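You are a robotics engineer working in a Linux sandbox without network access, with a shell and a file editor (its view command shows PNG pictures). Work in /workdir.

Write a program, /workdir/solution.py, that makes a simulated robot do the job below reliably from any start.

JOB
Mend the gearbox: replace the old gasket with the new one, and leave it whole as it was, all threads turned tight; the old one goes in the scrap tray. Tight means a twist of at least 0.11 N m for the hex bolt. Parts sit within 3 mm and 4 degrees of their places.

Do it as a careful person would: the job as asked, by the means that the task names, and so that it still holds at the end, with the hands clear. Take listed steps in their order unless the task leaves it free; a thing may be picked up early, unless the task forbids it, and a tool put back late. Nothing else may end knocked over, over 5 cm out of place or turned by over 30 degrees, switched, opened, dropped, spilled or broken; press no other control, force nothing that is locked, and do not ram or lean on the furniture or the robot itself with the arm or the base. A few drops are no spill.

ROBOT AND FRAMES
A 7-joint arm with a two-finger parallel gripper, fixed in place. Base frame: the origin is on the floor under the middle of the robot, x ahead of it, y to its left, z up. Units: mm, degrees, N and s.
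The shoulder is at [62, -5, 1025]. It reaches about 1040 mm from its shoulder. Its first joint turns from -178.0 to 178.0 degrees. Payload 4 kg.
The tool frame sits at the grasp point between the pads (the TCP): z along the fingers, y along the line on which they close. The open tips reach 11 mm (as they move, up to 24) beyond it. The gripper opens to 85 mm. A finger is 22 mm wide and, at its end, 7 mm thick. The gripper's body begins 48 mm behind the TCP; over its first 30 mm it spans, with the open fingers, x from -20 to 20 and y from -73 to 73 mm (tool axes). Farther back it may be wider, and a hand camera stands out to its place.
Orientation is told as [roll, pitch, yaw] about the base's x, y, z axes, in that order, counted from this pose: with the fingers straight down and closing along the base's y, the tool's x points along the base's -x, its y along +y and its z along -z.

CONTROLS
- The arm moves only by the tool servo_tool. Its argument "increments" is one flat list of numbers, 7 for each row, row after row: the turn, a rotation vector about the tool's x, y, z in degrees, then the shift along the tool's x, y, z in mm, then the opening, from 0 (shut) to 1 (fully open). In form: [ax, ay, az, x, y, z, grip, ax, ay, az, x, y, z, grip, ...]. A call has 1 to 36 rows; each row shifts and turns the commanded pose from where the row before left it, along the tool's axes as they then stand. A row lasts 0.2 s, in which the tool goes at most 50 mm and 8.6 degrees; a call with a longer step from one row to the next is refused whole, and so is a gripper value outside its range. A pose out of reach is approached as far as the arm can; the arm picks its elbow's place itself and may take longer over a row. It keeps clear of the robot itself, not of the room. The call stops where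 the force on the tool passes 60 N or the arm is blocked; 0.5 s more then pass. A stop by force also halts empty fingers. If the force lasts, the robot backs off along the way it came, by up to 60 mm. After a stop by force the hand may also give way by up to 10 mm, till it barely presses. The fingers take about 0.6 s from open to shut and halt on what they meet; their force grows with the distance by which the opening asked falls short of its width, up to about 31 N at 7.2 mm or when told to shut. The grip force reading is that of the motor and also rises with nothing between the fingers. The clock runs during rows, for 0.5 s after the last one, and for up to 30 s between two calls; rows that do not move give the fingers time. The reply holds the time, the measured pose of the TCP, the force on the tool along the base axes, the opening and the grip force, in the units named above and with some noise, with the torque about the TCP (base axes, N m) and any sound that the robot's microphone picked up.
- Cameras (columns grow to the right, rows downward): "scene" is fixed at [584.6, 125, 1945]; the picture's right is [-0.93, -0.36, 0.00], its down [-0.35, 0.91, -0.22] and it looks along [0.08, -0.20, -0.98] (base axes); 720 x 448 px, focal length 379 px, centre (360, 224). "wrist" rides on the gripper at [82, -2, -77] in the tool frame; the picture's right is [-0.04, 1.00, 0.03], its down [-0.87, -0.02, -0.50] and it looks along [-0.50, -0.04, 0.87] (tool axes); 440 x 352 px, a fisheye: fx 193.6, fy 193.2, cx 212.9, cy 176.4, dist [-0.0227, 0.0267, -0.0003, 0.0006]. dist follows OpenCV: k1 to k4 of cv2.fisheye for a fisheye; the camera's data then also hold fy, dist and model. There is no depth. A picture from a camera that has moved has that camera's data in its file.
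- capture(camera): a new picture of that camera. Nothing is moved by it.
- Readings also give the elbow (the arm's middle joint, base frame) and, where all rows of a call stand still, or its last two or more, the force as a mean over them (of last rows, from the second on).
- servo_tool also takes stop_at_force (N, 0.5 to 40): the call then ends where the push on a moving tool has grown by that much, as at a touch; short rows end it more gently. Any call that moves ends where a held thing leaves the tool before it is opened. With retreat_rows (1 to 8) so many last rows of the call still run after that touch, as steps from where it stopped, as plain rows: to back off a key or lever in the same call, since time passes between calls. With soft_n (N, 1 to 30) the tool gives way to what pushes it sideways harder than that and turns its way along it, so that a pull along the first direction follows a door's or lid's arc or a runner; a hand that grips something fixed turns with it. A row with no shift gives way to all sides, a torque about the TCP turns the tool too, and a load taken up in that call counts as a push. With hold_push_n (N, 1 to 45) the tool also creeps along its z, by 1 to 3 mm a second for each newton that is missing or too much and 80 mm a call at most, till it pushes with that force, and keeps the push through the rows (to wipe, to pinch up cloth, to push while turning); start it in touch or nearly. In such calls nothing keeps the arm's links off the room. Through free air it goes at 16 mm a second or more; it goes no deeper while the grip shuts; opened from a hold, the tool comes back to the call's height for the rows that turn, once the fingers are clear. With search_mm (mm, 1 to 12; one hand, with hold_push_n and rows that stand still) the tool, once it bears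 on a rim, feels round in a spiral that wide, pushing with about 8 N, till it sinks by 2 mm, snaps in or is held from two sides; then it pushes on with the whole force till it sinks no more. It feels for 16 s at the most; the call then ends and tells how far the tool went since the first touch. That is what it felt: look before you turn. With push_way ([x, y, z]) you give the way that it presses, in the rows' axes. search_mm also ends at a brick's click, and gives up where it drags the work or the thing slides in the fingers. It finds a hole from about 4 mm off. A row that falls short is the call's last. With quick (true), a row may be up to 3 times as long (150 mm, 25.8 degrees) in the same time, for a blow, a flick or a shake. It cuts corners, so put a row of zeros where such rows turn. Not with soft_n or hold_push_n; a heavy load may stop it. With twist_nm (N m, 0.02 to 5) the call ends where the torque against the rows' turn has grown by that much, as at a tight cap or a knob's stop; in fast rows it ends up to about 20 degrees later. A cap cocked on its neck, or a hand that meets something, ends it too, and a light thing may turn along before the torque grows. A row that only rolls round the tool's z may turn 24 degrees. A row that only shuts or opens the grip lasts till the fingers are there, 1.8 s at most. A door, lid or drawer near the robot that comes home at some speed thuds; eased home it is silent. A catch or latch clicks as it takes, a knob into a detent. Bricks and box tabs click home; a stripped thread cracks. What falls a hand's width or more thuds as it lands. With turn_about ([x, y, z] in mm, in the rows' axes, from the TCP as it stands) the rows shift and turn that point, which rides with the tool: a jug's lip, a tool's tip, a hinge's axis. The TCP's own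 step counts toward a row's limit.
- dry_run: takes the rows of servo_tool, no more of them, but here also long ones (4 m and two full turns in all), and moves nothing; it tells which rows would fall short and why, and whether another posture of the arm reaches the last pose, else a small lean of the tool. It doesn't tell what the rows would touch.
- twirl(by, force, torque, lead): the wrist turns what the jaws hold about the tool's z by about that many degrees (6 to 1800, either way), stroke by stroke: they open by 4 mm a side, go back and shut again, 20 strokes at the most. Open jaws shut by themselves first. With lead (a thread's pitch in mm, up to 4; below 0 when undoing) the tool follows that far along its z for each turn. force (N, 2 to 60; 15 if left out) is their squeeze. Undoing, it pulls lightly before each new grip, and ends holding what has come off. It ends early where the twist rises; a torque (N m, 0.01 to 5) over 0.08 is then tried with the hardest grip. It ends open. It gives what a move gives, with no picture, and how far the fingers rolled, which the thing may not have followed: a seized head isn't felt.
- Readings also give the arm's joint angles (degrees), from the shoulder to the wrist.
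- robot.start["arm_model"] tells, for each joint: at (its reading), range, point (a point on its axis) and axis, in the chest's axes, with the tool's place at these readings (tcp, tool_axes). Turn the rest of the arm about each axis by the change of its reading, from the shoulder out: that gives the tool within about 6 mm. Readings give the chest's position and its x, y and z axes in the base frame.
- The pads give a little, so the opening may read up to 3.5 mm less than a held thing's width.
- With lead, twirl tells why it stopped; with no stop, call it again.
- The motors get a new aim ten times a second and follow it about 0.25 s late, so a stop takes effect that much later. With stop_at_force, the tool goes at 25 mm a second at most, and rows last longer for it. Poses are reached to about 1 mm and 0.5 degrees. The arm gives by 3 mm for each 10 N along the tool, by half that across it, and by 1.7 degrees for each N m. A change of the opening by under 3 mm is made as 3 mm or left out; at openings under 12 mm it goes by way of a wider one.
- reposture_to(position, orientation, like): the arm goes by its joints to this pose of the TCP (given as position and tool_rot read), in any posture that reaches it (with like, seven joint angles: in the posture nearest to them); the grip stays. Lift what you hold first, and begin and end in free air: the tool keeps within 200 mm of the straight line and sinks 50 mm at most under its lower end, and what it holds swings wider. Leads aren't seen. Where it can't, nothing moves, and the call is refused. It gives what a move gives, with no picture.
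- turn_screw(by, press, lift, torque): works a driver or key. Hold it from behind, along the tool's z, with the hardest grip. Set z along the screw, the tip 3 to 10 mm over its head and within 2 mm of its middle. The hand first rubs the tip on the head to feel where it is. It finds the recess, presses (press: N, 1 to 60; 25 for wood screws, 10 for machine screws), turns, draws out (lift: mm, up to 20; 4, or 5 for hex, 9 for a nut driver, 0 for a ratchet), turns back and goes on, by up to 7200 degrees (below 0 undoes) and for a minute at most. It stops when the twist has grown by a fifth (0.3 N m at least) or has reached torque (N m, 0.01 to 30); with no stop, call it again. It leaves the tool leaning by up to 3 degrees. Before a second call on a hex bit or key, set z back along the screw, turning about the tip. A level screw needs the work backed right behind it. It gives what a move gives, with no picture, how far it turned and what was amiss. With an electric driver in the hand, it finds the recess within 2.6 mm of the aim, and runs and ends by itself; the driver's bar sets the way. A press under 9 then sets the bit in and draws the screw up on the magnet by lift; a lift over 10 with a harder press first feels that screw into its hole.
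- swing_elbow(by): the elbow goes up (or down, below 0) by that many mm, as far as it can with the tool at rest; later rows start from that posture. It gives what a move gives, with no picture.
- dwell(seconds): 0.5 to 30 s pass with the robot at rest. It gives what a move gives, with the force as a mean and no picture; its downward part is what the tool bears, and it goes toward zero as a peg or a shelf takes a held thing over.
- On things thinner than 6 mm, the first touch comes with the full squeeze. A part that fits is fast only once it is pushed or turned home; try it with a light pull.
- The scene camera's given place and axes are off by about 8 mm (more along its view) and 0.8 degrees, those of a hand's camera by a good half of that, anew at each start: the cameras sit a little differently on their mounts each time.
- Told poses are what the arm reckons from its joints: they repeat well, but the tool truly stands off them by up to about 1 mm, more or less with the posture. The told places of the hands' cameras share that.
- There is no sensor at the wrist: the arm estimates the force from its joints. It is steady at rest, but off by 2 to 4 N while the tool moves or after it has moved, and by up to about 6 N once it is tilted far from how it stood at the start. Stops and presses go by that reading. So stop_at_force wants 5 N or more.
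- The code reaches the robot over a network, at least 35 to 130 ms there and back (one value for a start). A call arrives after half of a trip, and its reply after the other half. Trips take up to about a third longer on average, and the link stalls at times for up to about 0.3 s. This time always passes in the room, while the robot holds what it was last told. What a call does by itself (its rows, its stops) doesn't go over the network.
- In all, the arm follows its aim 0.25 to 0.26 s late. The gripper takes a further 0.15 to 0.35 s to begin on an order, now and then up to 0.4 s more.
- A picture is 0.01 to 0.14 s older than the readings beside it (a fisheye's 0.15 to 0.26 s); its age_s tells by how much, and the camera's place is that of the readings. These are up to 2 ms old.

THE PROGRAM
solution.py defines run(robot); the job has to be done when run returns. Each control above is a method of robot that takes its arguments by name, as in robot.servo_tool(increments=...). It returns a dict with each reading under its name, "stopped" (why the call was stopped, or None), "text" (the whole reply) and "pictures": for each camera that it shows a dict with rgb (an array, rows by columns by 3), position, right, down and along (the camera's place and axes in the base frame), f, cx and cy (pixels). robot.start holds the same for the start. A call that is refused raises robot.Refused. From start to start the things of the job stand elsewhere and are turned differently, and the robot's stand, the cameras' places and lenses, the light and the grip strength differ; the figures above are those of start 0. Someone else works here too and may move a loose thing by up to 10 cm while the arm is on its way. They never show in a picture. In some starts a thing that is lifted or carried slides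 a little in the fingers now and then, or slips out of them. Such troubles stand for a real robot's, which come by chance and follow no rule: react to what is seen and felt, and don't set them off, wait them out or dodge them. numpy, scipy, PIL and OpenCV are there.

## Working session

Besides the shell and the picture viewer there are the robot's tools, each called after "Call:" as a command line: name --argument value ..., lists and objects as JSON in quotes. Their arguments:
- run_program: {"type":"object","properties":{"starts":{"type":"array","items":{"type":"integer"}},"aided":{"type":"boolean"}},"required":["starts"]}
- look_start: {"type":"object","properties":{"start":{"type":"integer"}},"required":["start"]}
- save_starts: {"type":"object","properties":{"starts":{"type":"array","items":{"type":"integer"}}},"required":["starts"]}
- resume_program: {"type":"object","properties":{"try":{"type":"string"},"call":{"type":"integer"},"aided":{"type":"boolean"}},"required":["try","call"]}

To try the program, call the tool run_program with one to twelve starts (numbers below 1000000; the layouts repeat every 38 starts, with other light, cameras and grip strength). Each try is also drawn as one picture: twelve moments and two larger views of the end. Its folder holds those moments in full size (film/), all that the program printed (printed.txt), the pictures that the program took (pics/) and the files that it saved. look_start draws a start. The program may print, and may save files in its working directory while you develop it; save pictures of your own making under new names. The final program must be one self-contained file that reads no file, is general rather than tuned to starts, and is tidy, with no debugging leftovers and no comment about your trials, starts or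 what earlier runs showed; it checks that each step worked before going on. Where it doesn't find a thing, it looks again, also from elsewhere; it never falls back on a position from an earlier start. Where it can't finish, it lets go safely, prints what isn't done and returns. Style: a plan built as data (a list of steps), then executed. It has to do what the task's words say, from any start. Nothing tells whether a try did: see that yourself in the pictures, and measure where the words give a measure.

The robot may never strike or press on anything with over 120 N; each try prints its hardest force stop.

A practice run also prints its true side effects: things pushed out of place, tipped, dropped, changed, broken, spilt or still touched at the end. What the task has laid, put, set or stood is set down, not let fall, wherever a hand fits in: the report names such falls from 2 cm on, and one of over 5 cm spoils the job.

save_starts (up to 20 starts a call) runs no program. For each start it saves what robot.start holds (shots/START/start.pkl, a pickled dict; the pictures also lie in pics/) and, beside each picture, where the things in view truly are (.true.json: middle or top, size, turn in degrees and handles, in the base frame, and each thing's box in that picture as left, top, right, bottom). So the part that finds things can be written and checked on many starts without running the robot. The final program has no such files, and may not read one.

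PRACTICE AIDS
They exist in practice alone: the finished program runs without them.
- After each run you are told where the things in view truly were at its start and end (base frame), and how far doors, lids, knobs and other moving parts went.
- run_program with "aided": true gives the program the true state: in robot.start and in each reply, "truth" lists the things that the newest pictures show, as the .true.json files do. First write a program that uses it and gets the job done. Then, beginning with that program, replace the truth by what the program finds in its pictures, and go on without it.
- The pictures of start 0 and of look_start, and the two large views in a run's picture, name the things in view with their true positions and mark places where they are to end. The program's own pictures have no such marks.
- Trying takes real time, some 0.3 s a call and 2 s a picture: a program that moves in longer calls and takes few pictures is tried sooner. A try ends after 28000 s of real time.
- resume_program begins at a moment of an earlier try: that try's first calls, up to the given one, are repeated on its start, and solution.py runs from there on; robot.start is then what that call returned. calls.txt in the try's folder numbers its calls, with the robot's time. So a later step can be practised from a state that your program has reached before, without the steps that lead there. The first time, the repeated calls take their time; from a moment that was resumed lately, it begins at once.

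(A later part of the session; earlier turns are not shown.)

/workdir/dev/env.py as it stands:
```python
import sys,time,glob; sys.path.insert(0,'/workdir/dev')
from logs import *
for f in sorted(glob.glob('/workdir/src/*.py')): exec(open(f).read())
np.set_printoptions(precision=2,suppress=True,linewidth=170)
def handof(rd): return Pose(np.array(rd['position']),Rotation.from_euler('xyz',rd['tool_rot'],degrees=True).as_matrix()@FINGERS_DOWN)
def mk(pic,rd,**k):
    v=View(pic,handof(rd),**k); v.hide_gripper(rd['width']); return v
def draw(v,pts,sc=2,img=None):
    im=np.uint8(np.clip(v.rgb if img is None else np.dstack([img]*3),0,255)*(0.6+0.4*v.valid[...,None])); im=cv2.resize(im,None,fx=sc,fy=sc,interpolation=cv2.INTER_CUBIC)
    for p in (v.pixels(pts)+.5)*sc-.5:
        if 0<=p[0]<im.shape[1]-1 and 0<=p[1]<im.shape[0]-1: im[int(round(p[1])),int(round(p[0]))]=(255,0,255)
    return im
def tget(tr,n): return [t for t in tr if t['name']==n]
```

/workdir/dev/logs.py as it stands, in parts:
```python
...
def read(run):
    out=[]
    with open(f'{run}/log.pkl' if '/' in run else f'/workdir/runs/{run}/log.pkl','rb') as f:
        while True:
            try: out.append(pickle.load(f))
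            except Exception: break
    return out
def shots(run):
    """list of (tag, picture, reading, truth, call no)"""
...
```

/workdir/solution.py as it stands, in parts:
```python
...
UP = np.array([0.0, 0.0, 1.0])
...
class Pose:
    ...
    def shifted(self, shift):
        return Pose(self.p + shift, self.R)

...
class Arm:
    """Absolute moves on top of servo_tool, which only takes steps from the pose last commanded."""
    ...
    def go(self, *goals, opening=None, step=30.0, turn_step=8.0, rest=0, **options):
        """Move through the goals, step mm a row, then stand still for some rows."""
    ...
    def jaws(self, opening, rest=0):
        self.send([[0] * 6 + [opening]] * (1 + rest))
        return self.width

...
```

Call:
run_program --starts '[41,42,43,44,45,46,47,48,49,50,51,53]' --aided true

```text
start 41: the program ran to its end; ended at 1373 s after 374 calls; force stops 0; side effects: none; picture: runs/049_start41/film.png
truly, at the start (base frame, mm): new gasket middle [697.0, 229.0, 813.0], turned -120.0 degrees; side cover middle [670.0, -109.0, 871.0], turned -91.0 degrees; old gasket middle [658.0, -109.0, 850.0], turned -91.0 degrees; scrap top [666.0, -341.0, 800.0], turned -82.0 degrees
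truly, at the end (base frame, mm): new gasket middle [658.0, -109.0, 850.0], turned -91.0 degrees; side cover middle [670.0, -109.0, 871.0], turned -91.0 degrees; hex bolt middle [710.0, -47.0, 863.0], turned -106.0 degrees; hex bolt middle [626.0, -45.0, 863.0], turned -115.0 degrees; hex bolt middle [702.0, -163.0, 863.0], turned -122.0 degrees; hex bolt middle [628.0, -161.0, 863.0], turned -127.0 degrees; old gasket middle [666.0, -341.0, 801.0], turned -82.0 degrees; scrap top [666.0, -341.0, 800.0], turned -82.0 degrees; bolt block middle [715.0, 79.0, 815.0], turned -48.0 degrees
truly, parts that move: fuel tap turns from 0 (shut) to 60 (open) degrees: 0.1 at the start, 0.1 to 0.1 on the way, 0.1 at the end; choke lever turns from 0 (shut) to 45 (open) degrees: -0 at the start, -0 to -0 on the way, -0 at the end; throttle lever turns from 0 (shut) to 30 (open) degrees: 0 at the start, 0 to 0 on the way, 0 at the end; ignition switch turns from 0 (shut) to 90 (open) degrees: 0 at the start, 0 to 0 on the way, 0 at the end
Trouble with the step 'take the cover off': the cover does not come away
The gearbox is mended.

start 42: the program ran to its end; ended at 1151 s after 310 calls; force stops 0; side effects: none; picture: runs/049_start42/film.png
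truly, at the start (base frame, mm): new gasket middle [671.0, 261.0, 818.0], turned -61.0 degrees; side cover middle [620.0, -60.0, 877.0], turned -95.0 degrees; hex bolt middle [666.0, 2.0, 871.0], turned 11.0 degrees; hex bolt middle [579.0, 10.0, 871.0], turned 168.0 degrees; hex bolt middle [649.0, -118.0, 869.0], turned -95.0 degrees; hex bolt middle [573.0, -111.0, 870.0], turned -37.0 degrees; old gasket middle [607.0, -59.0, 855.0], turned -95.0 degrees; scrap top [602.0, -292.0, 803.0], turned -109.0 degrees; bolt block middle [612.0, 119.0, 815.0], turned -129.0 degrees
truly, at the end (base frame, mm): new gasket middle [607.0, -59.0, 855.0], turned -95.0 degrees; side cover middle [620.0, -60.0, 877.0], turned -95.0 degrees; hex bolt middle [666.0, 2.0, 869.0], turned -154.0 degrees; hex bolt middle [579.0, 10.0, 869.0], turned 5.0 degrees; hex bolt middle [649.0, -118.0, 869.0], turned 71.0 degrees; hex bolt middle [573.0, -111.0, 869.0], turned 136.0 degrees; old gasket middle [600.0, -292.0, 804.0], turned -108.0 degrees; scrap top [602.0, -292.0, 803.0], turned -109.0 degrees; bolt block middle [612.0, 119.0, 815.0], turned -129.0 degrees; scrap tray middle [602.0, -292.0, 814.0], turned -109.0 degrees
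truly, parts that move: choke lever turns from 0 (shut) to 45 (open) degrees: -0 at the start, -0 to -0 on the way, -0 at the end; fuel tap turns from 0 (shut) to 60 (open) degrees: 0.1 at the start, 0.1 to 0.1 on the way, 0.1 at the end; throttle lever turns from 0 (shut) to 30 (open) degrees: 0 at the start, 0 to 0 on the way, 0 at the end; ignition switch turns from 0 (shut) to 90 (open) degrees: 0 at the start, 0 to 0 on the way, 0 at the end
The gearbox is mended.

start 43: the program ran to its end; ended at 1021 s after 315 calls; force stops 0; side effects: none; picture: runs/049_start43/film.png
truly, at the start (base frame, mm): new gasket middle [586.0, 222.0, 808.0], turned -121.0 degrees; side cover middle [547.0, -79.0, 866.0], turned -86.0 degrees; hex bolt middle [581.0, -13.0, 859.0], turned 118.0 degrees; hex bolt middle [498.0, -19.0, 859.0], turned 29.0 degrees; hex bolt middle [584.0, -129.0, 859.0], turned -86.0 degrees; hex bolt middle [511.0, -134.0, 860.0], turned 46.0 degrees; old gasket middle [535.0, -80.0, 846.0], turned -86.0 degrees; scrap top [571.0, -303.0, 796.0], turned -97.0 degrees; bolt block middle [574.0, 59.0, 808.0], turned -91.0 degrees
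truly, at the end (base frame, mm): new gasket middle [535.0, -80.0, 846.0], turned -86.0 degrees; side cover middle [547.0, -79.0, 866.0], turned -86.0 degrees; hex bolt middle [581.0, -13.0, 859.0], turned -60.0 degrees; hex bolt middle [498.0, -19.0, 859.0], turned -150.0 degrees; hex bolt middle [584.0, -129.0, 859.0], turned 100.0 degrees; hex bolt middle [511.0, -134.0, 859.0], turned -115.0 degrees; old gasket middle [571.0, -302.0, 797.0], turned -98.0 degrees; scrap top [571.0, -303.0, 796.0], turned -97.0 degrees; bolt block middle [574.0, 59.0, 808.0], turned -91.0 degrees; gasket rest middle [588.0, 226.0, 800.0], turned -104.0 degrees; scrap tray middle [571.0, -303.0, 806.0], turned -97.0 degrees
truly, parts that move: choke lever turns from 0 (shut) to 45 (open) degrees: -0 at the start, -0 to -0 on the way, -0 at the end; fuel tap turns from 0 (shut) to 60 (open) degrees: 0.1 at the start, 0.1 to 0.1 on the way, 0.1 at the end; throttle lever turns from 0 (shut) to 30 (open) degrees: 0 at the start, 0 to 0 on the way, 0 at the end; ignition switch turns from 0 (shut) to 90 (open) degrees: 0 at the start, 0 to 0 on the way, 0 at the end
The gearbox is mended.

start 44: the program ran to its end; ended at 948 s after 337 calls; force stops 0; side effects: none; picture: runs/049_start44/film.png
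truly, at the start (base frame, mm): new gasket middle [651.0, 311.0, 827.0], turned 56.0 degrees; side cover middle [595.0, -38.0, 883.0], turned -87.0 degrees; hex bolt middle [629.0, 27.0, 878.0], turned -95.0 degrees; hex bolt middle [547.0, 22.0, 875.0], turned -87.0 degrees; hex bolt middle [631.0, -88.0, 876.0], turned -108.0 degrees; hex bolt middle [558.0, -92.0, 878.0], turned -117.0 degrees; old gasket middle [583.0, -38.0, 862.0], turned -87.0 degrees; scrap top [686.0, -264.0, 813.0], turned -96.0 degrees
truly, at the end (base frame, mm): new gasket middle [583.0, -39.0, 862.0], turned -87.0 degrees; side cover middle [731.0, 174.0, 829.0], turned 14.0 degrees; hex bolt middle [661.0, 197.0, 830.0], turned -3.0 degrees; hex bolt middle [681.0, 117.0, 830.0], turned 13.0 degrees; hex bolt middle [774.0, 220.0, 830.0], turned 1.0 degrees; hex bolt middle [792.0, 149.0, 830.0], turned -1.0 degrees; old gasket middle [685.0, -266.0, 814.0], turned -95.0 degrees; scrap top [686.0, -264.0, 813.0], turned -96.0 degrees; bolt block middle [568.0, 91.0, 828.0], turned -101.0 degrees
truly, parts that move: choke lever turns from 0 (shut) to 45 (open) degrees: -0 at the start, -0 to -0 on the way, -0 at the end; fuel tap turns from 0 (shut) to 60 (open) degrees: 0.1 at the start, 0.1 to 0.1 on the way, 0.1 at the end; throttle lever turns from 0 (shut) to 30 (open) degrees: 0 at the start, 0 to 0 on the way, 0 at the end; ignition switch turns from 0 (shut) to 90 (open) degrees: 0 at the start, 0 to 0 on the way, 0 at the end; starter lever turns from 0 (shut) to 90 (open) degrees: -0 at the start, -0 to -0 on the way, -0 at the end
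Trouble with the step 'put the cover back': the cover is not seen under the hand
Trouble with the step 'put the cover back': the cover is not seen under the hand
Trouble with the step 'put the cover back': the cover is not seen under the hand
Trouble with the step 'put the cover back': the cover is not seen under the hand
Trouble with the step 'put the cover back': the cover is not seen under the hand
Not done: put the cover back; screw bolt 1 in; screw bolt 2 in; screw bolt 3 in; screw bolt 4 in; tighten bolt 1; tighten bolt 2; tighten bolt 3; tighten bolt 4; inspect the work

start 45: the program ran to its end; ended at 1173 s after 301 calls; force stops 0; side effects: none; picture: runs/049_start45/film.png
truly, at the start (base frame, mm): new gasket middle [710.0, 326.0, 809.0], turned -97.0 degrees; side cover middle [674.0, 1.0, 866.0], turned -94.0 degrees; hex bolt middle [718.0, 63.0, 858.0], turned -94.0 degrees; hex bolt middle [634.0, 68.0, 858.0], turned -94.0 degrees; hex bolt middle [705.0, -55.0, 859.0], turned 88.0 degrees; hex bolt middle [631.0, -50.0, 859.0], turned -94.0 degrees; old gasket middle [663.0, 2.0, 845.0], turned -94.0 degrees; scrap top [746.0, -235.0, 795.0], turned -50.0 degrees
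truly, at the end (base frame, mm): new gasket middle [663.0, 2.0, 845.0], turned -94.0 degrees; side cover middle [675.0, 1.0, 866.0], turned -94.0 degrees; hex bolt middle [718.0, 63.0, 859.0], turned 52.0 degrees; hex bolt middle [634.0, 68.0, 859.0], turned 66.0 degrees; hex bolt middle [705.0, -55.0, 859.0], turned -131.0 degrees; hex bolt middle [631.0, -50.0, 859.0], turned 52.0 degrees; old gasket middle [742.0, -237.0, 795.0], turned -51.0 degrees; scrap top [746.0, -235.0, 795.0], turned -50.0 degrees; bolt block middle [731.0, 157.0, 806.0], turned -110.0 degrees
truly, parts that move: fuel tap turns from 0 (shut) to 60 (open) degrees: 0.1 at the start, 0.1 to 0.1 on the way, 0.1 at the end; choke lever turns from 0 (shut) to 45 (open) degrees: -0 at the start, -0 to -0 on the way, -0 at the end; throttle lever turns from 0 (shut) to 30 (open) degrees: 0 at the start, 0 to 0 on the way, 0 at the end; ignition switch turns from 0 (shut) to 90 (open) degrees: 0 at the start, 0 to 0 on the way, 0 at the end
The gearbox is mended.

start 46: the program ran to its end; ended at 1401 s after 370 calls; force stops 0; side effects: none; picture: runs/049_start46/film.png
truly, at the start (base frame, mm): new gasket middle [579.0, 310.0, 814.0], turned 131.0 degrees; side cover middle [546.0, -44.0, 872.0], turned -89.0 degrees; hex bolt middle [583.0, 20.0, 865.0], turned -169.0 degrees; hex bolt middle [500.0, 19.0, 866.0], turned 145.0 degrees; hex bolt middle [580.0, -97.0, 865.0], turned -89.0 degrees; hex bolt middle [507.0, -98.0, 866.0], turned -31.0 degrees; old gasket middle [534.0, -44.0, 852.0], turned -89.0 degrees; scrap top [585.0, -270.0, 802.0], turned -93.0 degrees
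truly, at the end (base frame, mm): new gasket middle [534.0, -44.0, 852.0], turned -89.0 degrees; side cover middle [546.0, -44.0, 872.0], turned -89.0 degrees; hex bolt middle [583.0, 20.0, 865.0], turned 59.0 degrees; hex bolt middle [500.0, 19.0, 865.0], turned -25.0 degrees; hex bolt middle [580.0, -97.0, 865.0], turned 88.0 degrees; hex bolt middle [507.0, -98.0, 865.0], turned 135.0 degrees; old gasket middle [586.0, -270.0, 802.0], turned -93.0 degrees; scrap top [585.0, -270.0, 802.0], turned -93.0 degrees; bolt block middle [581.0, 131.0, 813.0], turned -96.0 degrees; scrap tray middle [585.0, -270.0, 812.0], turned -93.0 degrees; gasket rest middle [578.0, 291.0, 805.0], turned -46.0 degrees
truly, parts that move: choke lever turns from 0 (shut) to 45 (open) degrees: -0 at the start, -0 to -0 on the way, -0 at the end; fuel tap turns from 0 (shut) to 60 (open) degrees: 0.1 at the start, 0.1 to 0.1 on the way, 0.1 at the end; throttle lever turns from 0 (shut) to 30 (open) degrees: 0 at the start, 0 to 0 on the way, 0 at the end; ignition switch turns from 0 (shut) to 90 (open) degrees: 0 at the start, 0 to 0 on the way, 0 at the end
The gearbox is mended.

start 47: the program ran to its end; ended at 1032 s after 301 calls; force stops 0; side effects: none; picture: runs/049_start47/film.png
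truly, at the start (base frame, mm): new gasket middle [618.0, 184.0, 824.0], turned 123.0 degrees; side cover middle [563.0, -135.0, 884.0], turned -91.0 degrees; hex bolt middle [603.0, -71.0, 877.0], turned -151.0 degrees; hex bolt middle [519.0, -70.0, 876.0], turned -91.0 degrees; hex bolt middle [596.0, -189.0, 878.0], turned -17.0 degrees; hex bolt middle [522.0, -188.0, 878.0], turned -10.0 degrees; old gasket middle [551.0, -134.0, 863.0], turned -91.0 degrees; scrap top [591.0, -381.0, 813.0], turned -99.0 degrees; gasket rest middle [622.0, 182.0, 816.0], turned -88.0 degrees; bolt block middle [541.0, -11.0, 826.0], turned 89.0 degrees
truly, at the end (base frame, mm): new gasket middle [552.0, -134.0, 863.0], turned -92.0 degrees; side cover middle [563.0, -135.0, 884.0], turned -91.0 degrees; hex bolt middle [603.0, -71.0, 876.0], turned -4.0 degrees; hex bolt middle [519.0, -70.0, 876.0], turned 19.0 degrees; hex bolt middle [596.0, -189.0, 876.0], turned -173.0 degrees; hex bolt middle [522.0, -188.0, 876.0], turned -115.0 degrees; old gasket middle [591.0, -380.0, 813.0], turned -101.0 degrees; scrap top [591.0, -381.0, 813.0], turned -99.0 degrees; bolt block middle [541.0, -11.0, 826.0], turned 89.0 degrees; gasket rest middle [622.0, 182.0, 816.0], turned -88.0 degrees
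truly, parts that move: throttle lever turns from 0 (shut) to 30 (open) degrees: 0 at the start, 0 to 0 on the way, 0 at the end; choke lever turns from 0 (shut) to 45 (open) degrees: -0 at the start, -0 to -0 on the way, -0 at the end; fuel tap turns from 0 (shut) to 60 (open) degrees: 0.1 at the start, 0.1 to 0.1 on the way, 0.1 at the end; ignition switch turns from 0 (shut) to 90 (open) degrees: 0 at the start, 0 to 0 on the way, 0 at the end
The gearbox is mended.

start 48: the program ran to its end; ended at 891 s after 328 calls; force stops 0; side effects: gc bolt4 on the floor; picture: runs/049_start48/film.png
truly, at the start (base frame, mm): new gasket middle [557.0, 354.0, 808.0], turned -55.0 degrees; side cover middle [612.0, 15.0, 868.0], turned -84.0 degrees; hex bolt middle [645.0, 84.0, 861.0], turned 112.0 degrees; hex bolt middle [560.0, 75.0, 862.0], turned 88.0 degrees; hex bolt middle [651.0, -35.0, 861.0], turned -80.0 degrees; hex bolt middle [576.0, -42.0, 860.0], turned -84.0 degrees; old gasket middle [600.0, 14.0, 847.0], turned -84.0 degrees; scrap top [673.0, -203.0, 796.0], turned -77.0 degrees; scrap tray middle [673.0, -203.0, 807.0], turned -77.0 degrees; bolt block middle [612.0, 200.0, 807.0], turned -31.0 degrees
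truly, at the end (base frame, mm): new gasket middle [600.0, 15.0, 847.0], turned -85.0 degrees; side cover middle [613.0, 15.0, 871.0], turned -87.0 degrees; hex bolt middle [648.0, 82.0, 869.0], turned 110.0 degrees; hex bolt middle [563.0, 77.0, 869.0], turned 138.0 degrees; hex bolt middle [647.0, -165.0, 803.0], turned 32.0 degrees; old gasket middle [670.0, -201.0, 797.0], turned -78.0 degrees; scrap top [672.0, -203.0, 796.0], turned -77.0 degrees; bolt block middle [612.0, 200.0, 807.0], turned -31.0 degrees; scrap tray middle [672.0, -203.0, 807.0], turned -77.0 degrees
truly, parts that move: choke lever turns from 0 (shut) to 45 (open) degrees: -0 at the start, -0 to -0 on the way, -0 at the end; fuel tap turns from 0 (shut) to 60 (open) degrees: 0.1 at the start, 0.1 to 0.1 on the way, 0.1 at the end; throttle lever turns from 0 (shut) to 30 (open) degrees: 0 at the start, 0 to 0 on the way, 0 at the end; ignition switch turns from 0 (shut) to 90 (open) degrees: 0 at the start, 0 to 0 on the way, 0 at the end
Trouble with the step 'put the cover back': the cover is not seen under the hand
Trouble with the step 'put the cover back': the cover is not seen on its seat
Trouble with the step 'put the cover back': the cover is nowhere to be seen
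Trouble with the step 'put the cover back': the cover is nowhere to be seen
Trouble with the step 'put the cover back': the cover is nowhere to be seen
Not done: put the cover back; screw bolt 1 in; screw bolt 2 in; screw bolt 3 in; screw bolt 4 in; tighten bolt 1; tighten bolt 2; tighten bolt 3; tighten bolt 4; inspect the work

start 49: the program ran to its end; ended at 1186 s after 322 calls; force stops 0; side effects: none; picture: runs/049_start49/film.png
truly, at the start (base frame, mm): new gasket middle [719.0, 204.0, 808.0], turned -133.0 degrees; side cover middle [667.0, -149.0, 864.0], turned -92.0 degrees; hex bolt middle [625.0, -85.0, 858.0], turned 32.0 degrees; hex bolt middle [699.0, -203.0, 858.0], turned 11.0 degrees; hex bolt middle [627.0, -200.0, 858.0], turned 89.0 degrees; old gasket middle [656.0, -149.0, 843.0], turned -92.0 degrees; scrap top [712.0, -383.0, 794.0], turned -72.0 degrees; scrap tray middle [712.0, -383.0, 805.0], turned -72.0 degrees
truly, at the end (base frame, mm): new gasket middle [656.0, -149.0, 843.0], turned -92.0 degrees; side cover middle [668.0, -149.0, 864.0], turned -92.0 degrees; hex bolt middle [707.0, -88.0, 856.0], turned -162.0 degrees; hex bolt middle [625.0, -85.0, 856.0], turned -19.0 degrees; hex bolt middle [699.0, -203.0, 856.0], turned -34.0 degrees; hex bolt middle [627.0, -200.0, 856.0], turned -86.0 degrees; old gasket middle [712.0, -381.0, 795.0], turned -72.0 degrees; scrap top [712.0, -383.0, 794.0], turned -72.0 degrees; bolt block middle [639.0, 35.0, 806.0], turned -68.0 degrees
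truly, parts that move: fuel tap turns from 0 (shut) to 60 (open) degrees: 0.1 at the start, 0.1 to 0.1 on the way, 0.1 at the end; choke lever turns from 0 (shut) to 45 (open) degrees: -0 at the start, -0 to -0 on the way, -0 at the end; throttle lever turns from 0 (shut) to 30 (open) degrees: 0 at the start, 0 to 0 on the way, 0 at the end; ignition switch turns from 0 (shut) to 90 (open) degrees: 0 at the start, 0 to 0 on the way, 0 at the end
The gearbox is mended.

start 50: the program ran to its end; ended at 1136 s after 302 calls; force stops 0; side effects: none; picture: runs/049_start50/film.png
truly, at the start (base frame, mm): new gasket middle [722.0, 205.0, 817.0], turned -94.0 degrees; side cover middle [709.0, -84.0, 874.0], turned -88.0 degrees; hex bolt middle [662.0, -22.0, 866.0], turned -88.0 degrees; hex bolt middle [744.0, -136.0, 867.0], turned 3.0 degrees; hex bolt middle [670.0, -138.0, 866.0], turned -88.0 degrees; old gasket middle [697.0, -84.0, 853.0], turned -88.0 degrees; scrap top [745.0, -319.0, 803.0], turned -79.0 degrees; bolt block middle [685.0, 41.0, 813.0], turned -89.0 degrees; gasket rest middle [726.0, 205.0, 808.0], turned -94.0 degrees
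truly, at the end (base frame, mm): new gasket middle [697.0, -84.0, 853.0], turned -88.0 degrees; side cover middle [709.0, -84.0, 874.0], turned -88.0 degrees; hex bolt middle [746.0, -20.0, 866.0], turned 66.0 degrees; hex bolt middle [662.0, -22.0, 866.0], turned 86.0 degrees; hex bolt middle [744.0, -136.0, 866.0], turned 162.0 degrees; hex bolt middle [670.0, -138.0, 866.0], turned 52.0 degrees; old gasket middle [737.0, -322.0, 804.0], turned -79.0 degrees; scrap top [745.0, -319.0, 803.0], turned -79.0 degrees; bolt block middle [685.0, 41.0, 813.0], turned -89.0 degrees
truly, parts that move: fuel tap turns from 0 (shut) to 60 (open) degrees: 0.1 at the start, 0.1 to 0.1 on the way, 0.1 at the end; choke lever turns from 0 (shut) to 45 (open) degrees: -0 at the start, -0 to -0 on the way, -0 at the end; throttle lever turns from 0 (shut) to 30 (open) degrees: 0 at the start, 0 to 0 on the way, 0 at the end; ignition switch turns from 0 (shut) to 90 (open) degrees: 0 at the start, 0 to 0 on the way, 0 at the end
The gearbox is mended.

start 51: the program ran to its end; ended at 1341 s after 376 calls; force stops 0; side effects: none; picture: runs/049_start51/film.png
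truly, at the start (base frame, mm): new gasket middle [613.0, 198.0, 812.0], turned -92.0 degrees; side cover middle [564.0, -99.0, 868.0], turned -91.0 degrees; hex bolt middle [604.0, -37.0, 862.0], turned 17.0 degrees; hex bolt middle [521.0, -35.0, 861.0], turned -150.0 degrees; hex bolt middle [524.0, -150.0, 861.0], turned 39.0 degrees; old gasket middle [553.0, -98.0, 847.0], turned -91.0 degrees; scrap top [552.0, -351.0, 798.0], turned -100.0 degrees; bolt block middle [568.0, 35.0, 814.0], turned 78.0 degrees
truly, at the end (base frame, mm): new gasket middle [553.0, -98.0, 847.0], turned -91.0 degrees; side cover middle [564.0, -99.0, 868.0], turned -91.0 degrees; hex bolt middle [604.0, -37.0, 860.0], turned 101.0 degrees; hex bolt middle [521.0, -35.0, 860.0], turned -75.0 degrees; hex bolt middle [596.0, -152.0, 860.0], turned -31.0 degrees; hex bolt middle [524.0, -150.0, 860.0], turned 111.0 degrees; old gasket middle [552.0, -350.0, 799.0], turned -100.0 degrees; scrap top [552.0, -351.0, 798.0], turned -100.0 degrees; bolt block middle [568.0, 35.0, 814.0], turned 78.0 degrees; gasket rest middle [620.0, 203.0, 803.0], turned -93.0 degrees
truly, parts that move: choke lever turns from 0 (shut) to 45 (open) degrees: -0 at the start, -0 to -0 on the way, -0 at the end; fuel tap turns from 0 (shut) to 60 (open) degrees: 0.1 at the start, 0.1 to 0.1 on the way, 0.1 at the end; throttle lever turns from 0 (shut) to 30 (open) degrees: 0 at the start, 0 to 0 on the way, 0 at the end
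Trouble with the step 'take the cover off': the cover slipped out of the fingers
Trouble with the step 'take the cover off': the cover does not come away
The gearbox is mended.

start 53: the program ran to its end; ended at 1663 s after 614 calls; force stops 0; side effects: gc bolt2 on the floor; picture: runs/049_start53/film.png
truly, at the start (base frame, mm): new gasket middle [659.0, 249.0, 816.0], turned 63.0 degrees; side cover middle [639.0, -63.0, 877.0], turned -87.0 degrees; hex bolt middle [676.0, 4.0, 869.0], turned -87.0 degrees; hex bolt middle [590.0, 0.0, 869.0], turned -87.0 degrees; hex bolt middle [676.0, -116.0, 869.0], turned 124.0 degrees; hex bolt middle [600.0, -120.0, 870.0], turned -162.0 degrees; old gasket middle [627.0, -64.0, 855.0], turned -87.0 degrees; scrap top [687.0, -301.0, 804.0], turned -80.0 degrees; bolt block middle [601.0, 102.0, 818.0], turned -108.0 degrees; scrap tray middle [687.0, -301.0, 815.0], turned -80.0 degrees
truly, at the end (base frame, mm): new gasket middle [626.0, -63.0, 855.0], turned -87.0 degrees; side cover middle [639.0, -64.0, 877.0], turned -87.0 degrees; hex bolt middle [676.0, 4.0, 869.0], turned -150.0 degrees; hex bolt middle [676.0, -116.0, 869.0], turned -161.0 degrees; hex bolt middle [600.0, -120.0, 869.0], turned 138.0 degrees; old gasket middle [683.0, -302.0, 805.0], turned -80.0 degrees; scrap top [687.0, -301.0, 804.0], turned -80.0 degrees; bolt block middle [601.0, 102.0, 818.0], turned -108.0 degrees; gasket rest middle [638.0, 244.0, 807.0], turned -119.0 degrees
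truly, parts that move: choke lever turns from 0 (shut) to 45 (open) degrees: -0 at the start, -0 to -0 on the way, -0 at the end; fuel tap turns from 0 (shut) to 60 (open) degrees: 0.1 at the start, 0.1 to 0.1 on the way, 0.1 at the end; throttle lever turns from 0 (shut) to 30 (open) degrees: 0 at the start, 0 to 0 on the way, 0 at the end; ignition switch turns from 0 (shut) to 90 (open) degrees: 0 at the start, 0 to 0 on the way, 0 at the end; starter lever turns from 0 (shut) to 90 (open) degrees: -0 at the start, -0 to -0 on the way, -0 at the end
Trouble with the step 'screw bolt 4 in': bolt 4 is not seen under the hand
Trouble with the step 'screw bolt 4 in': bolt 4 is not seen under the hand
Trouble with the step 'screw bolt 4 in': bolt 4 is not seen under the hand
Trouble with the step 'screw bolt 4 in': bolt 4 is not seen under the hand
Trouble with the step 'screw bolt 4 in': bolt 4 is not seen under the hand
Not done: screw bolt 4 in; tighten bolt 1; tighten bolt 2; tighten bolt 3; tighten bolt 4; inspect the work
```

```bash
cd /workdir && cat > tmp/t23.py <<'E'
exec(open('/workdir/dev/env.py').read())
run=sys.argv[1]; a,b=int(sys.argv[2]),int(sys.argv[3])
for tag,pic,rd,tr,n in shots(run):
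    if a<=n<=b:
        c=tget(tr,'side cover'); o=tget(tr,'old gasket')
        print(n,tag[:12],'cov',*[([int(v) for v in t['centre']],t['tilt']) for t in c],'old',*[[int(v) for v in t['centre']] for t in o],'bolts',*[([int(v) for v in t['centre']],t['tilt']) for t in tget(tr,'hex bolt')])
E
python3 dev/trace.py 049_start48 '' -q | grep '##' | cut -c1-60 | sed -n 9,14p; python3 tmp/t23.py 049_start48 120 200;  python3 dev/trace.py 049_start53 '' -q | grep '##' | cut -c1-60 | sed -n 9,14p; python3 tmp/t23.py 049_start53 120 215
```

```text
## 8 take the cover off @ 116
## 9 put the old gasket in the scrap tray @ 149
## 10 lay the new gasket on the housing @ 153
## 11 put the cover back @ 172
## 11 put the cover back @ 202
## 11 put the cover back @ 231
120 take the cov cov ([612, 15, 868], 0) old [600, 14, 847] bolts ([645, 84, 866], 0) ([560, 75, 866], 0) ([651, -35, 866], 0) ([577, -42, 866], 0)
122 take the cov cov ([612, 15, 868], 0) old [600, 14, 847] bolts ([645, 84, 866], 0) ([560, 75, 866], 0) ([651, -35, 866], 0) ([577, -42, 866], 0)
124 take the cov cov ([612, 15, 868], 0) old [600, 14, 847] bolts ([645, 84, 866], 0) ([560, 75, 866], 0) ([651, -35, 866], 0) ([577, -42, 866], 0)
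130 take the cov cov ([612, 16, 929], 0) old [600, 14, 907] bolts ([652, -35, 921], 0) ([577, -42, 921], 0)
132 take the cov cov ([679, -201, 930], 13) old [672, -203, 907] bolts ([724, -247, 931], 13) ([653, -263, 913], 13)
134 take the cov cov ([679, -201, 875], 16) old [673, -202, 851] bolts ([724, -247, 876], 16) ([654, -262, 855], 16)
139 take the cov cov ([679, -201, 930], 12) old [671, -201, 797] bolts ([723, -248, 929], 12) ([651, -262, 914], 12)
141 take the cov cov ([743, 200, 930], 7) old [671, -201, 797] bolts ([787, 247, 930], 7) ([807, 175, 924], 7)
143 take the cov cov ([742, 200, 834], 4) old [671, -201, 797] bolts ([786, 246, 829], 4) ([805, 174, 823], 4)
149 take the cov cov ([742, 199, 812], 0) old [671, -201, 797] bolts ([669, 221, 813], 0) ([691, 139, 813], 0) ([785, 246, 813], 6) ([805, 175, 813], 0)
151 put the old  cov ([742, 199, 812], 0) old [671, -201, 797] bolts ([669, 221, 813], 0) ([691, 139, 813], 0)
153 put the old  cov ([742, 199, 812], 0) old [671, -201, 797] bolts ([691, 139, 813], 0)
155 lay the new  cov ([742, 199, 812], 0) old [671, -201, 797] bolts ([669, 221, 813], 0) ([691, 139, 813], 0) ([805, 175, 813], 0)
161 lay the new  cov ([742, 199, 812], 0) old [671, -201, 797] bolts ([669, 221, 813], 0) ([691, 139, 813], 0) ([785, 246, 813], 6) ([805, 175, 813], 0)
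163 lay the new  cov ([742, 199, 812], 0) old [671, -201, 797] bolts ([669, 221, 813], 0) ([691, 139, 813], 0) ([805, 175, 813], 0)
170 lay the new  cov ([742, 199, 812], 0) old [671, -201, 797] bolts ([669, 221, 813], 0) ([691, 139, 813], 0)
172 lay the new  cov ([742, 199, 812], 0) old [671, -201, 797] bolts ([669, 221, 813], 0) ([691, 139, 813], 0) ([785, 246, 813], 6) ([805, 175, 813], 0)
174 put the cove cov ([742, 199, 812], 0) old [671, -201, 797] bolts ([669, 221, 813], 0) ([691, 139, 813], 0) ([785, 246, 813], 6) ([805, 175, 813], 0)
176 put the cove cov ([742, 199, 812], 0) old [671, -201, 797] bolts ([669, 221, 813], 0) ([691, 139, 813], 0) ([785, 246, 813], 6) ([805, 175, 813], 0)
178 put the cove cov ([742, 199, 812], 0) old [671, -201, 797] bolts ([669, 221, 813], 0) ([691, 139, 813], 0) ([785, 246, 813], 6) ([805, 175, 813], 0)
180 put the cove cov ([742, 199, 812], 0) old [671, -201, 797] bolts ([669, 221, 813], 0) ([691, 139, 813], 0) ([785, 246, 813], 6) ([805, 175, 813], 0)
182 put the cove cov ([742, 199, 812], 0) old [671, -201, 797] bolts ([669, 221, 813], 0) ([691, 139, 813], 0) ([785, 246, 813], 6) ([805, 175, 813], 0)
184 put the cove cov ([742, 199, 812], 0) old [671, -201, 797] bolts ([669, 221, 813], 0) ([691, 139, 813], 0) ([785, 246, 813], 6) ([805, 175, 813], 0)
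186 put the cove cov ([742, 199, 812], 0) old [671, -201, 797] bolts ([669, 221, 813], 0) ([691, 139, 813], 0) ([785, 246, 813], 6) ([805, 175, 813], 0)
188 put the cove cov ([742, 199, 812], 0) old [671, -201, 797] bolts ([669, 221, 813], 0) ([691, 139, 813], 0) ([785, 246, 813], 6) ([805, 175, 813], 0)
190 put the cove cov ([742, 199, 812], 0) old [671, -201, 797] bolts ([669, 221, 813], 0) ([691, 139, 813], 0) ([785, 246, 813], 6) ([805, 175, 813], 0)
192 put the cove cov ([742, 199, 812], 0) old [671, -201, 797] bolts ([669, 221, 813], 0) ([691, 139, 813], 0) ([785, 246, 813], 6) ([805, 175, 813], 0)
194 put the cove cov ([742, 199, 812], 0) old [671, -201, 797] bolts ([669, 221, 813], 0) ([691, 139, 813], 0) ([785, 246, 813], 6) ([805, 175, 813], 0)
196 put the cove cov ([742, 199, 812], 0) old [671, -201, 797] bolts ([669, 221, 813], 0) ([691, 139, 813], 0) ([785, 246, 813], 6) ([805, 175, 813], 0)
198 put the cove cov ([742, 199, 812], 0) old [671, -201, 797] bolts ([669, 221, 813], 0) ([691, 139, 813], 0) ([785, 246, 813], 6) ([805, 175, 813], 0)
200 put the cove cov ([742, 199, 812], 0) old [671, -201, 797] bolts ([669, 221, 813], 0) ([691, 139, 813], 0) ([785, 246, 813], 6) ([805, 175, 813], 0)
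## 8 take the cover off @ 116
## 9 put the old gasket in the scrap tray @ 139
## 10 lay the new gasket on the housing @ 184
## 11 put the cover back @ 239
## 12 screw bolt 1 in @ 263
## 13 screw bolt 2 in @ 278
120 take the cov cov ([639, -63, 877], 0) old [627, -64, 855] bolts ([676, 4, 874], 0) ([590, 0, 874], 0) ([676, -117, 874], 0) ([600, -120, 874], 0)
122 take the cov cov ([639, -63, 877], 0) old [627, -64, 855] bolts ([676, 4, 874], 0) ([590, 0, 874], 0) ([676, -117, 874], 0) ([600, -120, 874], 0)
124 take the cov cov ([639, -63, 877], 0) old [627, -64, 855] bolts ([676, 4, 874], 0) ([590, 0, 874], 0) ([676, -117, 874], 0) ([600, -120, 874], 0)
130 take the cov cov ([639, -64, 936], 0) old [628, -64, 898] bolts ([676, 3, 928], 0) ([590, -1, 928], 0) ([676, -117, 928], 0) ([601, -120, 928], 0)
132 take the cov cov ([808, 8, 935], 5) old [810, -3, 892] bolts ([743, 47, 920], 5) ([743, -39, 925], 5) ([863, 42, 930], 5) ([863, -33, 933], 5)
134 take the cov cov ([806, 8, 841], 2) old [807, -4, 810] bolts ([741, 48, 831], 2) ([741, -38, 832], 2) ([861, 43, 835], 2) ([861, -32, 836], 2)
139 take the cov cov ([806, 9, 822], 0) old [806, -3, 801] bolts ([740, 47, 821], 0) ([741, -39, 821], 0) ([861, 44, 821], 0) ([862, -31, 821], 0)
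141 put the old  cov ([806, 9, 822], 0) old [806, -3, 801] bolts ([740, 47, 821], 0) ([741, -39, 821], 0) ([861, 44, 821], 0) ([862, -31, 821], 0)
143 put the old  cov ([806, 9, 822], 0) old [806, -3, 801] bolts ([740, 47, 821], 0) ([741, -39, 821], 0) ([861, 44, 821], 0) ([862, -31, 821], 0)
145 put the old  cov ([806, 9, 822], 0) old [806, -3, 801] bolts ([740, 47, 821], 0) ([741, -39, 821], 0) ([861, 44, 821], 0) ([862, -31, 821], 0)
147 put the old  cov ([806, 9, 822], 0) old [806, -3, 801] bolts ([740, 47, 821], 0) ([741, -39, 821], 0) ([861, 44, 821], 0) ([862, -31, 821], 0)
149 put the old  cov ([806, 9, 822], 0) old [806, -3, 801] bolts ([740, 47, 821], 0) ([741, -39, 821], 0) ([861, 44, 821], 0) ([862, -31, 821], 0)
151 put the old  cov ([806, 9, 822], 0) old [806, -3, 801] bolts ([740, 47, 821], 0) ([741, -39, 821], 0) ([861, 44, 821], 0) ([862, -31, 821], 0)
153 put the old  cov ([806, 9, 822], 0) old [806, -3, 801] bolts ([740, 47, 821], 0) ([741, -39, 821], 0) ([861, 44, 821], 0) ([862, -31, 821], 0)
155 put the old  cov ([806, 9, 822], 0) old [806, -3, 801] bolts ([740, 47, 821], 0) ([741, -39, 821], 0) ([861, 44, 821], 0) ([862, -31, 821], 0)
161 put the old  cov ([809, 9, 935], 4) old [811, -4, 914] bolts ([743, 47, 922], 4) ([744, -39, 922], 4) ([863, 44, 931], 4) ([864, -32, 931], 4)
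163 put the old  cov ([693, -301, 937], 13) old [686, -302, 913] bolts ([722, -229, 938], 13) ([639, -243, 918], 13) ([736, -349, 937], 13) ([664, -360, 919], 13)
165 put the old  cov ([693, -299, 885], 13) old [686, -299, 861] bolts ([721, -227, 888], 13) ([638, -241, 869], 13) ([737, -346, 882], 13) ([664, -359, 866], 13)
170 put the old  cov ([693, -300, 937], 11) old [683, -302, 805] bolts ([721, -228, 937], 11) ([638, -244, 921], 11) ([736, -348, 935], 11) ([663, -361, 920], 11)
172 put the old  cov ([807, 10, 937], 8) old [683, -302, 805] bolts ([742, 50, 924], 8) ([743, -37, 918], 8) ([861, 44, 937], 8) ([862, -32, 932], 8)
174 put the old  cov ([806, 11, 843], 5) old [683, -302, 805] bolts ([741, 51, 836], 5) ([741, -35, 829], 5) ([861, 44, 839], 5) ([861, -31, 833], 5)
180 put the old  cov ([806, 10, 821], 0) old [683, -302, 805] bolts ([741, 50, 821], 6) ([741, -35, 821], 0) ([861, 46, 821], 0) ([860, -31, 821], 0)
182 put the old  cov ([806, 10, 821], 0) old [683, -302, 805] bolts ([741, 50, 821], 6) ([741, -35, 821], 0) ([861, 46, 821], 0) ([860, -31, 821], 0)
184 put the old  cov ([806, 10, 821], 0) old [683, -302, 805] bolts ([741, 50, 821], 6) ([741, -35, 821], 0) ([861, 46, 821], 0) ([860, -31, 821], 0)
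186 lay the new  cov ([806, 10, 821], 0) old [683, -302, 805] bolts ([741, 50, 821], 6) ([741, -35, 821], 0) ([861, 46, 821], 0) ([860, -31, 821], 0)
192 lay the new  cov ([806, 10, 821], 0) old [683, -302, 805] bolts ([741, 50, 821], 6) ([741, -35, 821], 0) ([861, 46, 821], 0) ([860, -31, 821], 0)
198 lay the new  cov ([806, 10, 821], 0) old [683, -302, 805] bolts ([741, 50, 821], 6) ([741, -35, 821], 0) ([861, 46, 821], 0) ([860, -31, 821], 0)
204 lay the new  cov ([806, 10, 821], 0) old [683, -302, 805] bolts ([741, 50, 821], 6) ([741, -35, 821], 0) ([861, 46, 821], 0) ([860, -31, 821], 0)
210 lay the new  cov ([806, 10, 821], 0) old [683, -302, 805] bolts ([741, 50, 821], 6) ([741, -35, 821], 0) ([861, 46, 821], 0) ([860, -31, 821], 0)
```

```bash
cd /workdir && python3 tmp/t23.py 049_start48 201 235 | uniq -f1;  python3 dev/trace.py 049_start48 'cover back' | grep -v fit | grep -v cap | awk '$1>=204 && $1<=232 || $1=="lower"' | cut -c1-150 | head -24; echo; python3 tmp/t23.py 049_start53 236 275 | uniq -f1;  python3 dev/trace.py 049_start53 'cover back' | grep -v cap | cut -c1-150
```

```text
202 put the cove cov ([742, 199, 812], 0) old [671, -201, 797] bolts ([669, 221, 813], 0) ([691, 139, 813], 0) ([785, 246, 813], 6) ([805, 175, 813], 0)
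220 put the cove cov ([612, 15, 924], 3) old [671, -201, 797] bolts ([651, -35, 915], 3) ([577, -43, 919], 3)
222 put the cove cov ([612, 13, 890], 1) old [671, -201, 797] bolts ([651, -37, 882], 1) ([577, -44, 883], 1)
229 put the cove cov ([613, 15, 871], 4) old [670, -201, 797] bolts ([648, 82, 869], 6) ([563, 77, 869], 4) ([647, -165, 803], 80)
205 servo 634.3 [724.9, 170.4, 973.5] [ -8  -4 147] F [0 0 0] w 85.2   
207 servo 638.9 [721.0, 205.7, 975.2] [   8   -3 -115] F [1 0 0] w 85.2   
209 servo 643.8 [735.7, 172.0, 936.3] [  1   0 -94] F [-1  1  1] w 85.2   
211 servo 649.1 [719.0, 214.4, 935.8] [  0   0 126] F [ 1 -1  0] w 85.2   
213 servo 653.6 [737.7, 194.3, 875.9] [  -3    0 -165] F [ 0  0 -1] w 68.4   
215 servo 654.8 [737.9, 194.5, 861.9] [  -3    0 -165] F [1 0 1] w 68.4   
216 servo 658.0 [737.9, 194.3, 843.4] [  -3    0 -165] F [0 0 1] w 68.4   
     lower -0.3
217 servo 659.9 [738.0, 194.0, 843.8] [  -3    0 -165] F [-1  0  1] w 40.4   
218 servo 662.2 [738.7, 194.0, 876.1] [  -3    0 -165] F [ 0  1 -6] w 40.4   
219 servo 667.0 [608.4, 19.3, 956.3] [ 0  1 96] F [ 0  0 -4] w 40.4   
221 servo 668.7 [607.7, 17.6, 921.7] [-2  1 95] F [ 0  1 -3] w 40.4   
223 servo 670.3 [607.4, 17.5, 919.3] [-2  0 96] F [ 0  1 -4] w 40.4   
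224 servo 673.7 [607.7, 17.1, 903.6] [-2  0 95] F [ 1  0 -3] w 40.4 stopped in row 14: the force on the tool changed by as much   
225 servo 675.1 [607.8, 16.8, 903.2] [-2  0 95] F [ 1  0 -2] w 40.4 stopped in row 4: the force on the tool changed by as much a  
     lower 2.7
226 servo 676.3 [607.8, 16.8, 903.4] [-2  0 95] F [ 0 -1  1] w 68.0   
227 servo 678.2 [607.4, 17.4, 932.6] [-2  0 95] F [ 0  0 -2] w 68.0   
228 servo 683.8 [599.6, -12.6, 946.4] [   0    0 -108] F [ 3  0 -1] w 84.8   
230 servo 689.0 [593.7, 50.9, 946.0] [  0   0 112] F [ 0 -3 -1] w 84.8   
232 servo 691.7 [608.2, 19.1, 927.3] [ 0  0 96] F [0 1 0] w 68.0   

237 lay the new  cov ([806, 10, 821], 0) old [683, -302, 805] bolts ([741, 50, 821], 6) ([741, -35, 821], 0) ([861, 46, 821], 0) ([860, -31, 821], 0)
241 put the cove cov ([806, 10, 821], 0) old [683, -302, 805] bolts ([741, 50, 821], 6) ([741, -35, 821], 0) ([861, 46, 821], 0) ([860, -31, 821], 0)
247 put the cove cov ([639, -63, 936], 0) old [683, -302, 805] bolts ([676, 5, 928], 0) ([590, 0, 928], 0) ([677, -116, 928], 0) ([602, -120, 928], 0)
249 put the cove cov ([638, -63, 897], 3) old [683, -302, 805] bolts ([675, 5, 887], 3) ([589, -1, 891], 3) ([676, -116, 888], 3) ([600, -120, 892], 3)
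256 put the cove cov ([639, -64, 877], 0) old [683, -302, 805] bolts ([676, 4, 874], 0) ([593, 182, 7], 80) ([676, -116, 874], 0) ([600, -120, 874], 0)
## 11 put the cover back @ 239
240 servo 721.0 [800.0, 7.0, 881.3] [   0    6 -180] F [ 1 -2  0] w 68.5   
    fit the cover v1 f3 sh 0.86 moved 0.3 tilt 0.0 err [-0.1  0.3 -1. ] -0.1 ttilt 0
242 servo 722.4 [799.7, 6.9, 866.3] [  0   6 180] F [-2 -2 -1] w 68.5   
243 servo 725.7 [800.0, 7.2, 849.0] [  0   6 180] F [ 0 -3  1] w 68.5   
     lower -0.4
244 servo 727.4 [799.9, 7.1, 848.9] [  0   6 180] F [ 0 -3  1] w 41.2   
245 servo 729.7 [799.4, 7.5, 881.3] [  0   6 180] F [-1 -2 -6] w 41.2   
246 servo 734.3 [635.4, -56.9, 964.2] [ 0  6 93] F [-2 -1 -5] w 41.2   
    fit the cover v1 f6 sh 0.88 moved 3.8 tilt 3.0 err [ 0.9  0.2 -0.2] -0.3 ttilt 0
248 servo 736.1 [635.8, -57.5, 925.9] [ 3  6 93] F [-2 -1 -3] w 41.2   
    fit the cover v1 f6 sh 0.87 moved 0.9 tilt 0.2 err [ 0.7 -0.  -0.5] -0.5 ttilt 3
250 servo 737.4 [636.1, -57.2, 922.7] [ 3  6 93] F [-2 -2 -4] w 41.2   
251 servo 740.8 [636.8, -57.7, 907.7] [ 3  6 93] F [ 0  1 -3] w 41.2 stopped in row 14: the force on the tool changed by as much   
252 servo 742.4 [636.7, -57.6, 907.5] [ 3  6 93] F [-1  0 -1] w 41.2 stopped in row 5: the force on the tool changed by as much a  
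     lower 2.3
253 servo 743.7 [635.7, -58.2, 907.2] [ 3  6 93] F [0 0 1] w 68.5   
254 servo 745.8 [635.9, -58.5, 937.2] [ 3  6 93] F [ 0 -1 -1] w 68.5   
255 servo 751.4 [630.9, -83.5, 954.7] [   0    0 -116] F [-1 -2  0] w 85.3   
257 servo 756.8 [622.2, -34.9, 955.4] [  0   0 104] F [-1 -4  0] w 85.3   
    fit the cover v2 f6 sh 0.65 moved 1.1 tilt 1.0 err [ 0.2  0.5 -1.2] -0.4 ttilt 0
259 servo 761.3 [635.1, -59.0, 935.4] [  0   0 174] F [ 0 -1  0] w 0.0   
260 servo 765.0 [635.0, -58.7, 921.2] [  0   0 174] F [-1  0  2] w 0.0 stopped in row 15: the force on the tool changed by as much   
261 servo 767.2 [635.1, -59.0, 921.3] [  0   0 174] F [-1  0  1] w 0.0 stopped in row 6: the force on the tool changed by as much a  
     lower 0.2
262 servo 768.1 [634.9, -59.2, 934.4] [  0   0 174] F [ 0 -1  1] w 0.0   
     feel_top 0.2
263 servo 769.3 [635.0, -59.1, 934.3] [  0   0 174] F [ 0 -1  1] w 24.8   
```

```bash
cd /workdir && cat > tmp/t24.py <<'E'
exec(open('/workdir/dev/env.py').read())
import re
run=sys.argv[1]; a,b=int(sys.argv[2]),int(sys.argv[3]); n=0
for name,kw,r in read(run):
    if name in('mark','start','note'): continue
    n+=1
    if a<=n<=b and name!='capture':
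        print(n,r['t'],r['position'],r['contact_force'],r['ft_torque'],r['width'],[ (k,v) for k,v in r.items() if k not in('t','position','tool_rot','contact_force','ft_torque','width','gripper_force','joint angles','elbow','chest position','chest axes','stopped','text','pictures','truth')])
        if n==b: print(r['text'][:900])
E
python3 tmp/t24.py 049_start53 250 255; python3 tmp/t24.py 049_start48 223 228 | head -6; ls runs | grep start33
```

```text
250 737.4 [636.1, -57.2, 922.7] [-2.4, -1.7, -3.6] [0.24, -0.35, 0.04] 41.2 [("joints allow a turn about the tool's z of", [130.0, -270.0])]
251 740.8 [636.8, -57.7, 907.7] [0.2, 0.7, -3.4] [-0.02, -0.12, 0.05] 41.2 [("joints allow a turn about the tool's z of", [130.0, -280.0]), ('stopped in row 14', "the force on the tool changed by as much as was asked; the commanded pose now lies on the row's line, as far along as the tool got")]
252 742.4 [636.7, -57.6, 907.5] [-1.0, -0.1, -1.2] [0.2, -0.35, -0.02] 41.2 [("joints allow a turn about the tool's z of", [130.0, -280.0]), ('stopped in row 5', "the force on the tool changed by as much as was asked; the commanded pose now lies on the row's line, as far along as the tool got")]
253 743.7 [635.7, -58.2, 907.2] [-0.4, 0.0, 0.8] [0.05, 0.01, -0.06] 68.5 [('mean force', [-0.8, -0.02, -0.1]), ("joints allow a turn about the tool's z of", [130.0, -280.0])]
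254 745.8 [635.9, -58.5, 937.2] [0.0, -1.0, -1.4] [0.03, 0.0, -0.22] 68.5 [('mean force', [0.07, -0.97, -1.29]), ("joints allow a turn about the tool's z of", [130.0, -270.0]), ('heard', 'thud')]
255 751.4 [630.9, -83.5, 954.7] [-0.6, -2.1, -0.5] [0.31, -0.01, -0.09] 85.3 [('mean force', [-0.77, -1.96, -0.43]), ("joints allow a turn about the tool's z of", [280.0, -120.0])]
t: 751.4
position: [630.9, -83.5, 954.7]
tool_rot: [0.0, 0.0, -115.9]
contact_force: [-0.6, -2.1, -0.5]
mean force: [-0.77, -1.96, -0.43]
ft_torque: [0.31, -0.01, -0.09]
width: 85.3
gripper_force: 0.0
joint angles: [9.3, 43.4, 37.5, 65.3, -25.2, 78.9, 89.1]
elbow: [349.1, 40.8, 1327.8]
joints allow a turn about the tool's z of: [280.0, -120.0]
chest position: [0.1, 0.1, 1024.8]
chest axes: [[1.0, 0.0, 0.0], [0.0, 1.0, 0.0], [0.0, 0.0, 1.0]]
223 670.3 [607.4, 17.5, 919.3] [0.5, 0.9, -4.4] [-0.12, -0.06, -0.02] 40.4 [("joints allow a turn about the tool's z of", [130.0, -300.0])]
224 673.7 [607.7, 17.1, 903.6] [1.4, -0.5, -2.9] [0.14, 0.12, -0.07] 40.4 [("joints allow a turn about the tool's z of", [130.0, -300.0]), ('heard', 'thud, thud'), ('stopped in row 14', "the force on the tool changed by as much as was asked; the commanded pose now lies on the row's line, as far along as the tool got")]
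225 675.1 [607.8, 16.8, 903.2] [1.0, -0.2, -1.5] [0.06, 0.08, -0.07] 40.4 [("joints allow a turn about the tool's z of", [130.0, -300.0]), ('stopped in row 4', "the force on the tool changed by as much as was asked; the commanded pose now lies on the row's line, as far along as the tool got")]
226 676.3 [607.8, 16.8, 903.4] [0.2, -1.2, 1.3] [0.18, -0.07, -0.07] 68.0 [('mean force', [0.48, -0.82, 0.6]), ("joints allow a turn about the tool's z of", [130.0, -300.0])]
227 678.2 [607.4, 17.4, 932.6] [-0.3, -0.1, -1.8] [-0.05, -0.04, -0.24] 68.0 [('mean force', [-0.26, -0.01, -1.61]), ("joints allow a turn about the tool's z of", [130.0, -300.0])]
228 683.8 [599.6, -12.6, 946.4] [2.9, 0.3, -0.8] [0.01, 0.44, -0.29] 84.8 [('mean force', [2.53, 0.38, -0.69]), ("joints allow a turn about the tool's z of", [290.0, -140.0])]
029_start33
038_start33
039_start33
040_start33
041_start33
042_start33
```

```bash
cd /workdir && python3 tmp/t23.py 038_start33 0 400 | uniq -f1 | cut -c1-200 | sed -n '1,200p' | grep -n ', 80)' | head -2; python3 tmp/t23.py 029_start33 0 400 | uniq -f1 | cut -c1-200 | grep -B2 -m1 ', 80)'; cat > tmp/ex25.py <<'E'

def run(robot):
    robot.start['arm_model']=dict(point=[[62,-5,0],[62,-5,0],[0,0,0],[62,-5,420.9],[0,0,0],[62,-5,735.3]],tcp=[62,-5,735.3+309.5])
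    arm=Arm(robot); arm.opening=0
    def show():
        tr=robot.capture(camera='wrist')['truth']; r=arm.reading
        print(r['position'][2],r.get('mean force'),r.get('heard',''),*[(t['name'][:3],*[int(v) for v in t['centre']],t['tilt']) for t in tr if t['name'] in('side cover','hex bolt')])
    arm.go(arm.aim.shifted(-UP*7),step=1.5,rest=3); show()
    for i in range(11):
        arm.go(arm.aim.shifted(-UP*1),step=0.3,rest=3); show()
    arm.jaws(68,rest=4); show()
E
cat src/*.py tmp/ex25.py > solution.py
```

```text
30:218 put the cove cov ([686, -141, 870], 0) old [659, -389, 800] bolts ([844, 66, 802], 80) ([645, -75, 869], 0) ([716, -197, 869], 0) ([642, -192, 869], 0)
```

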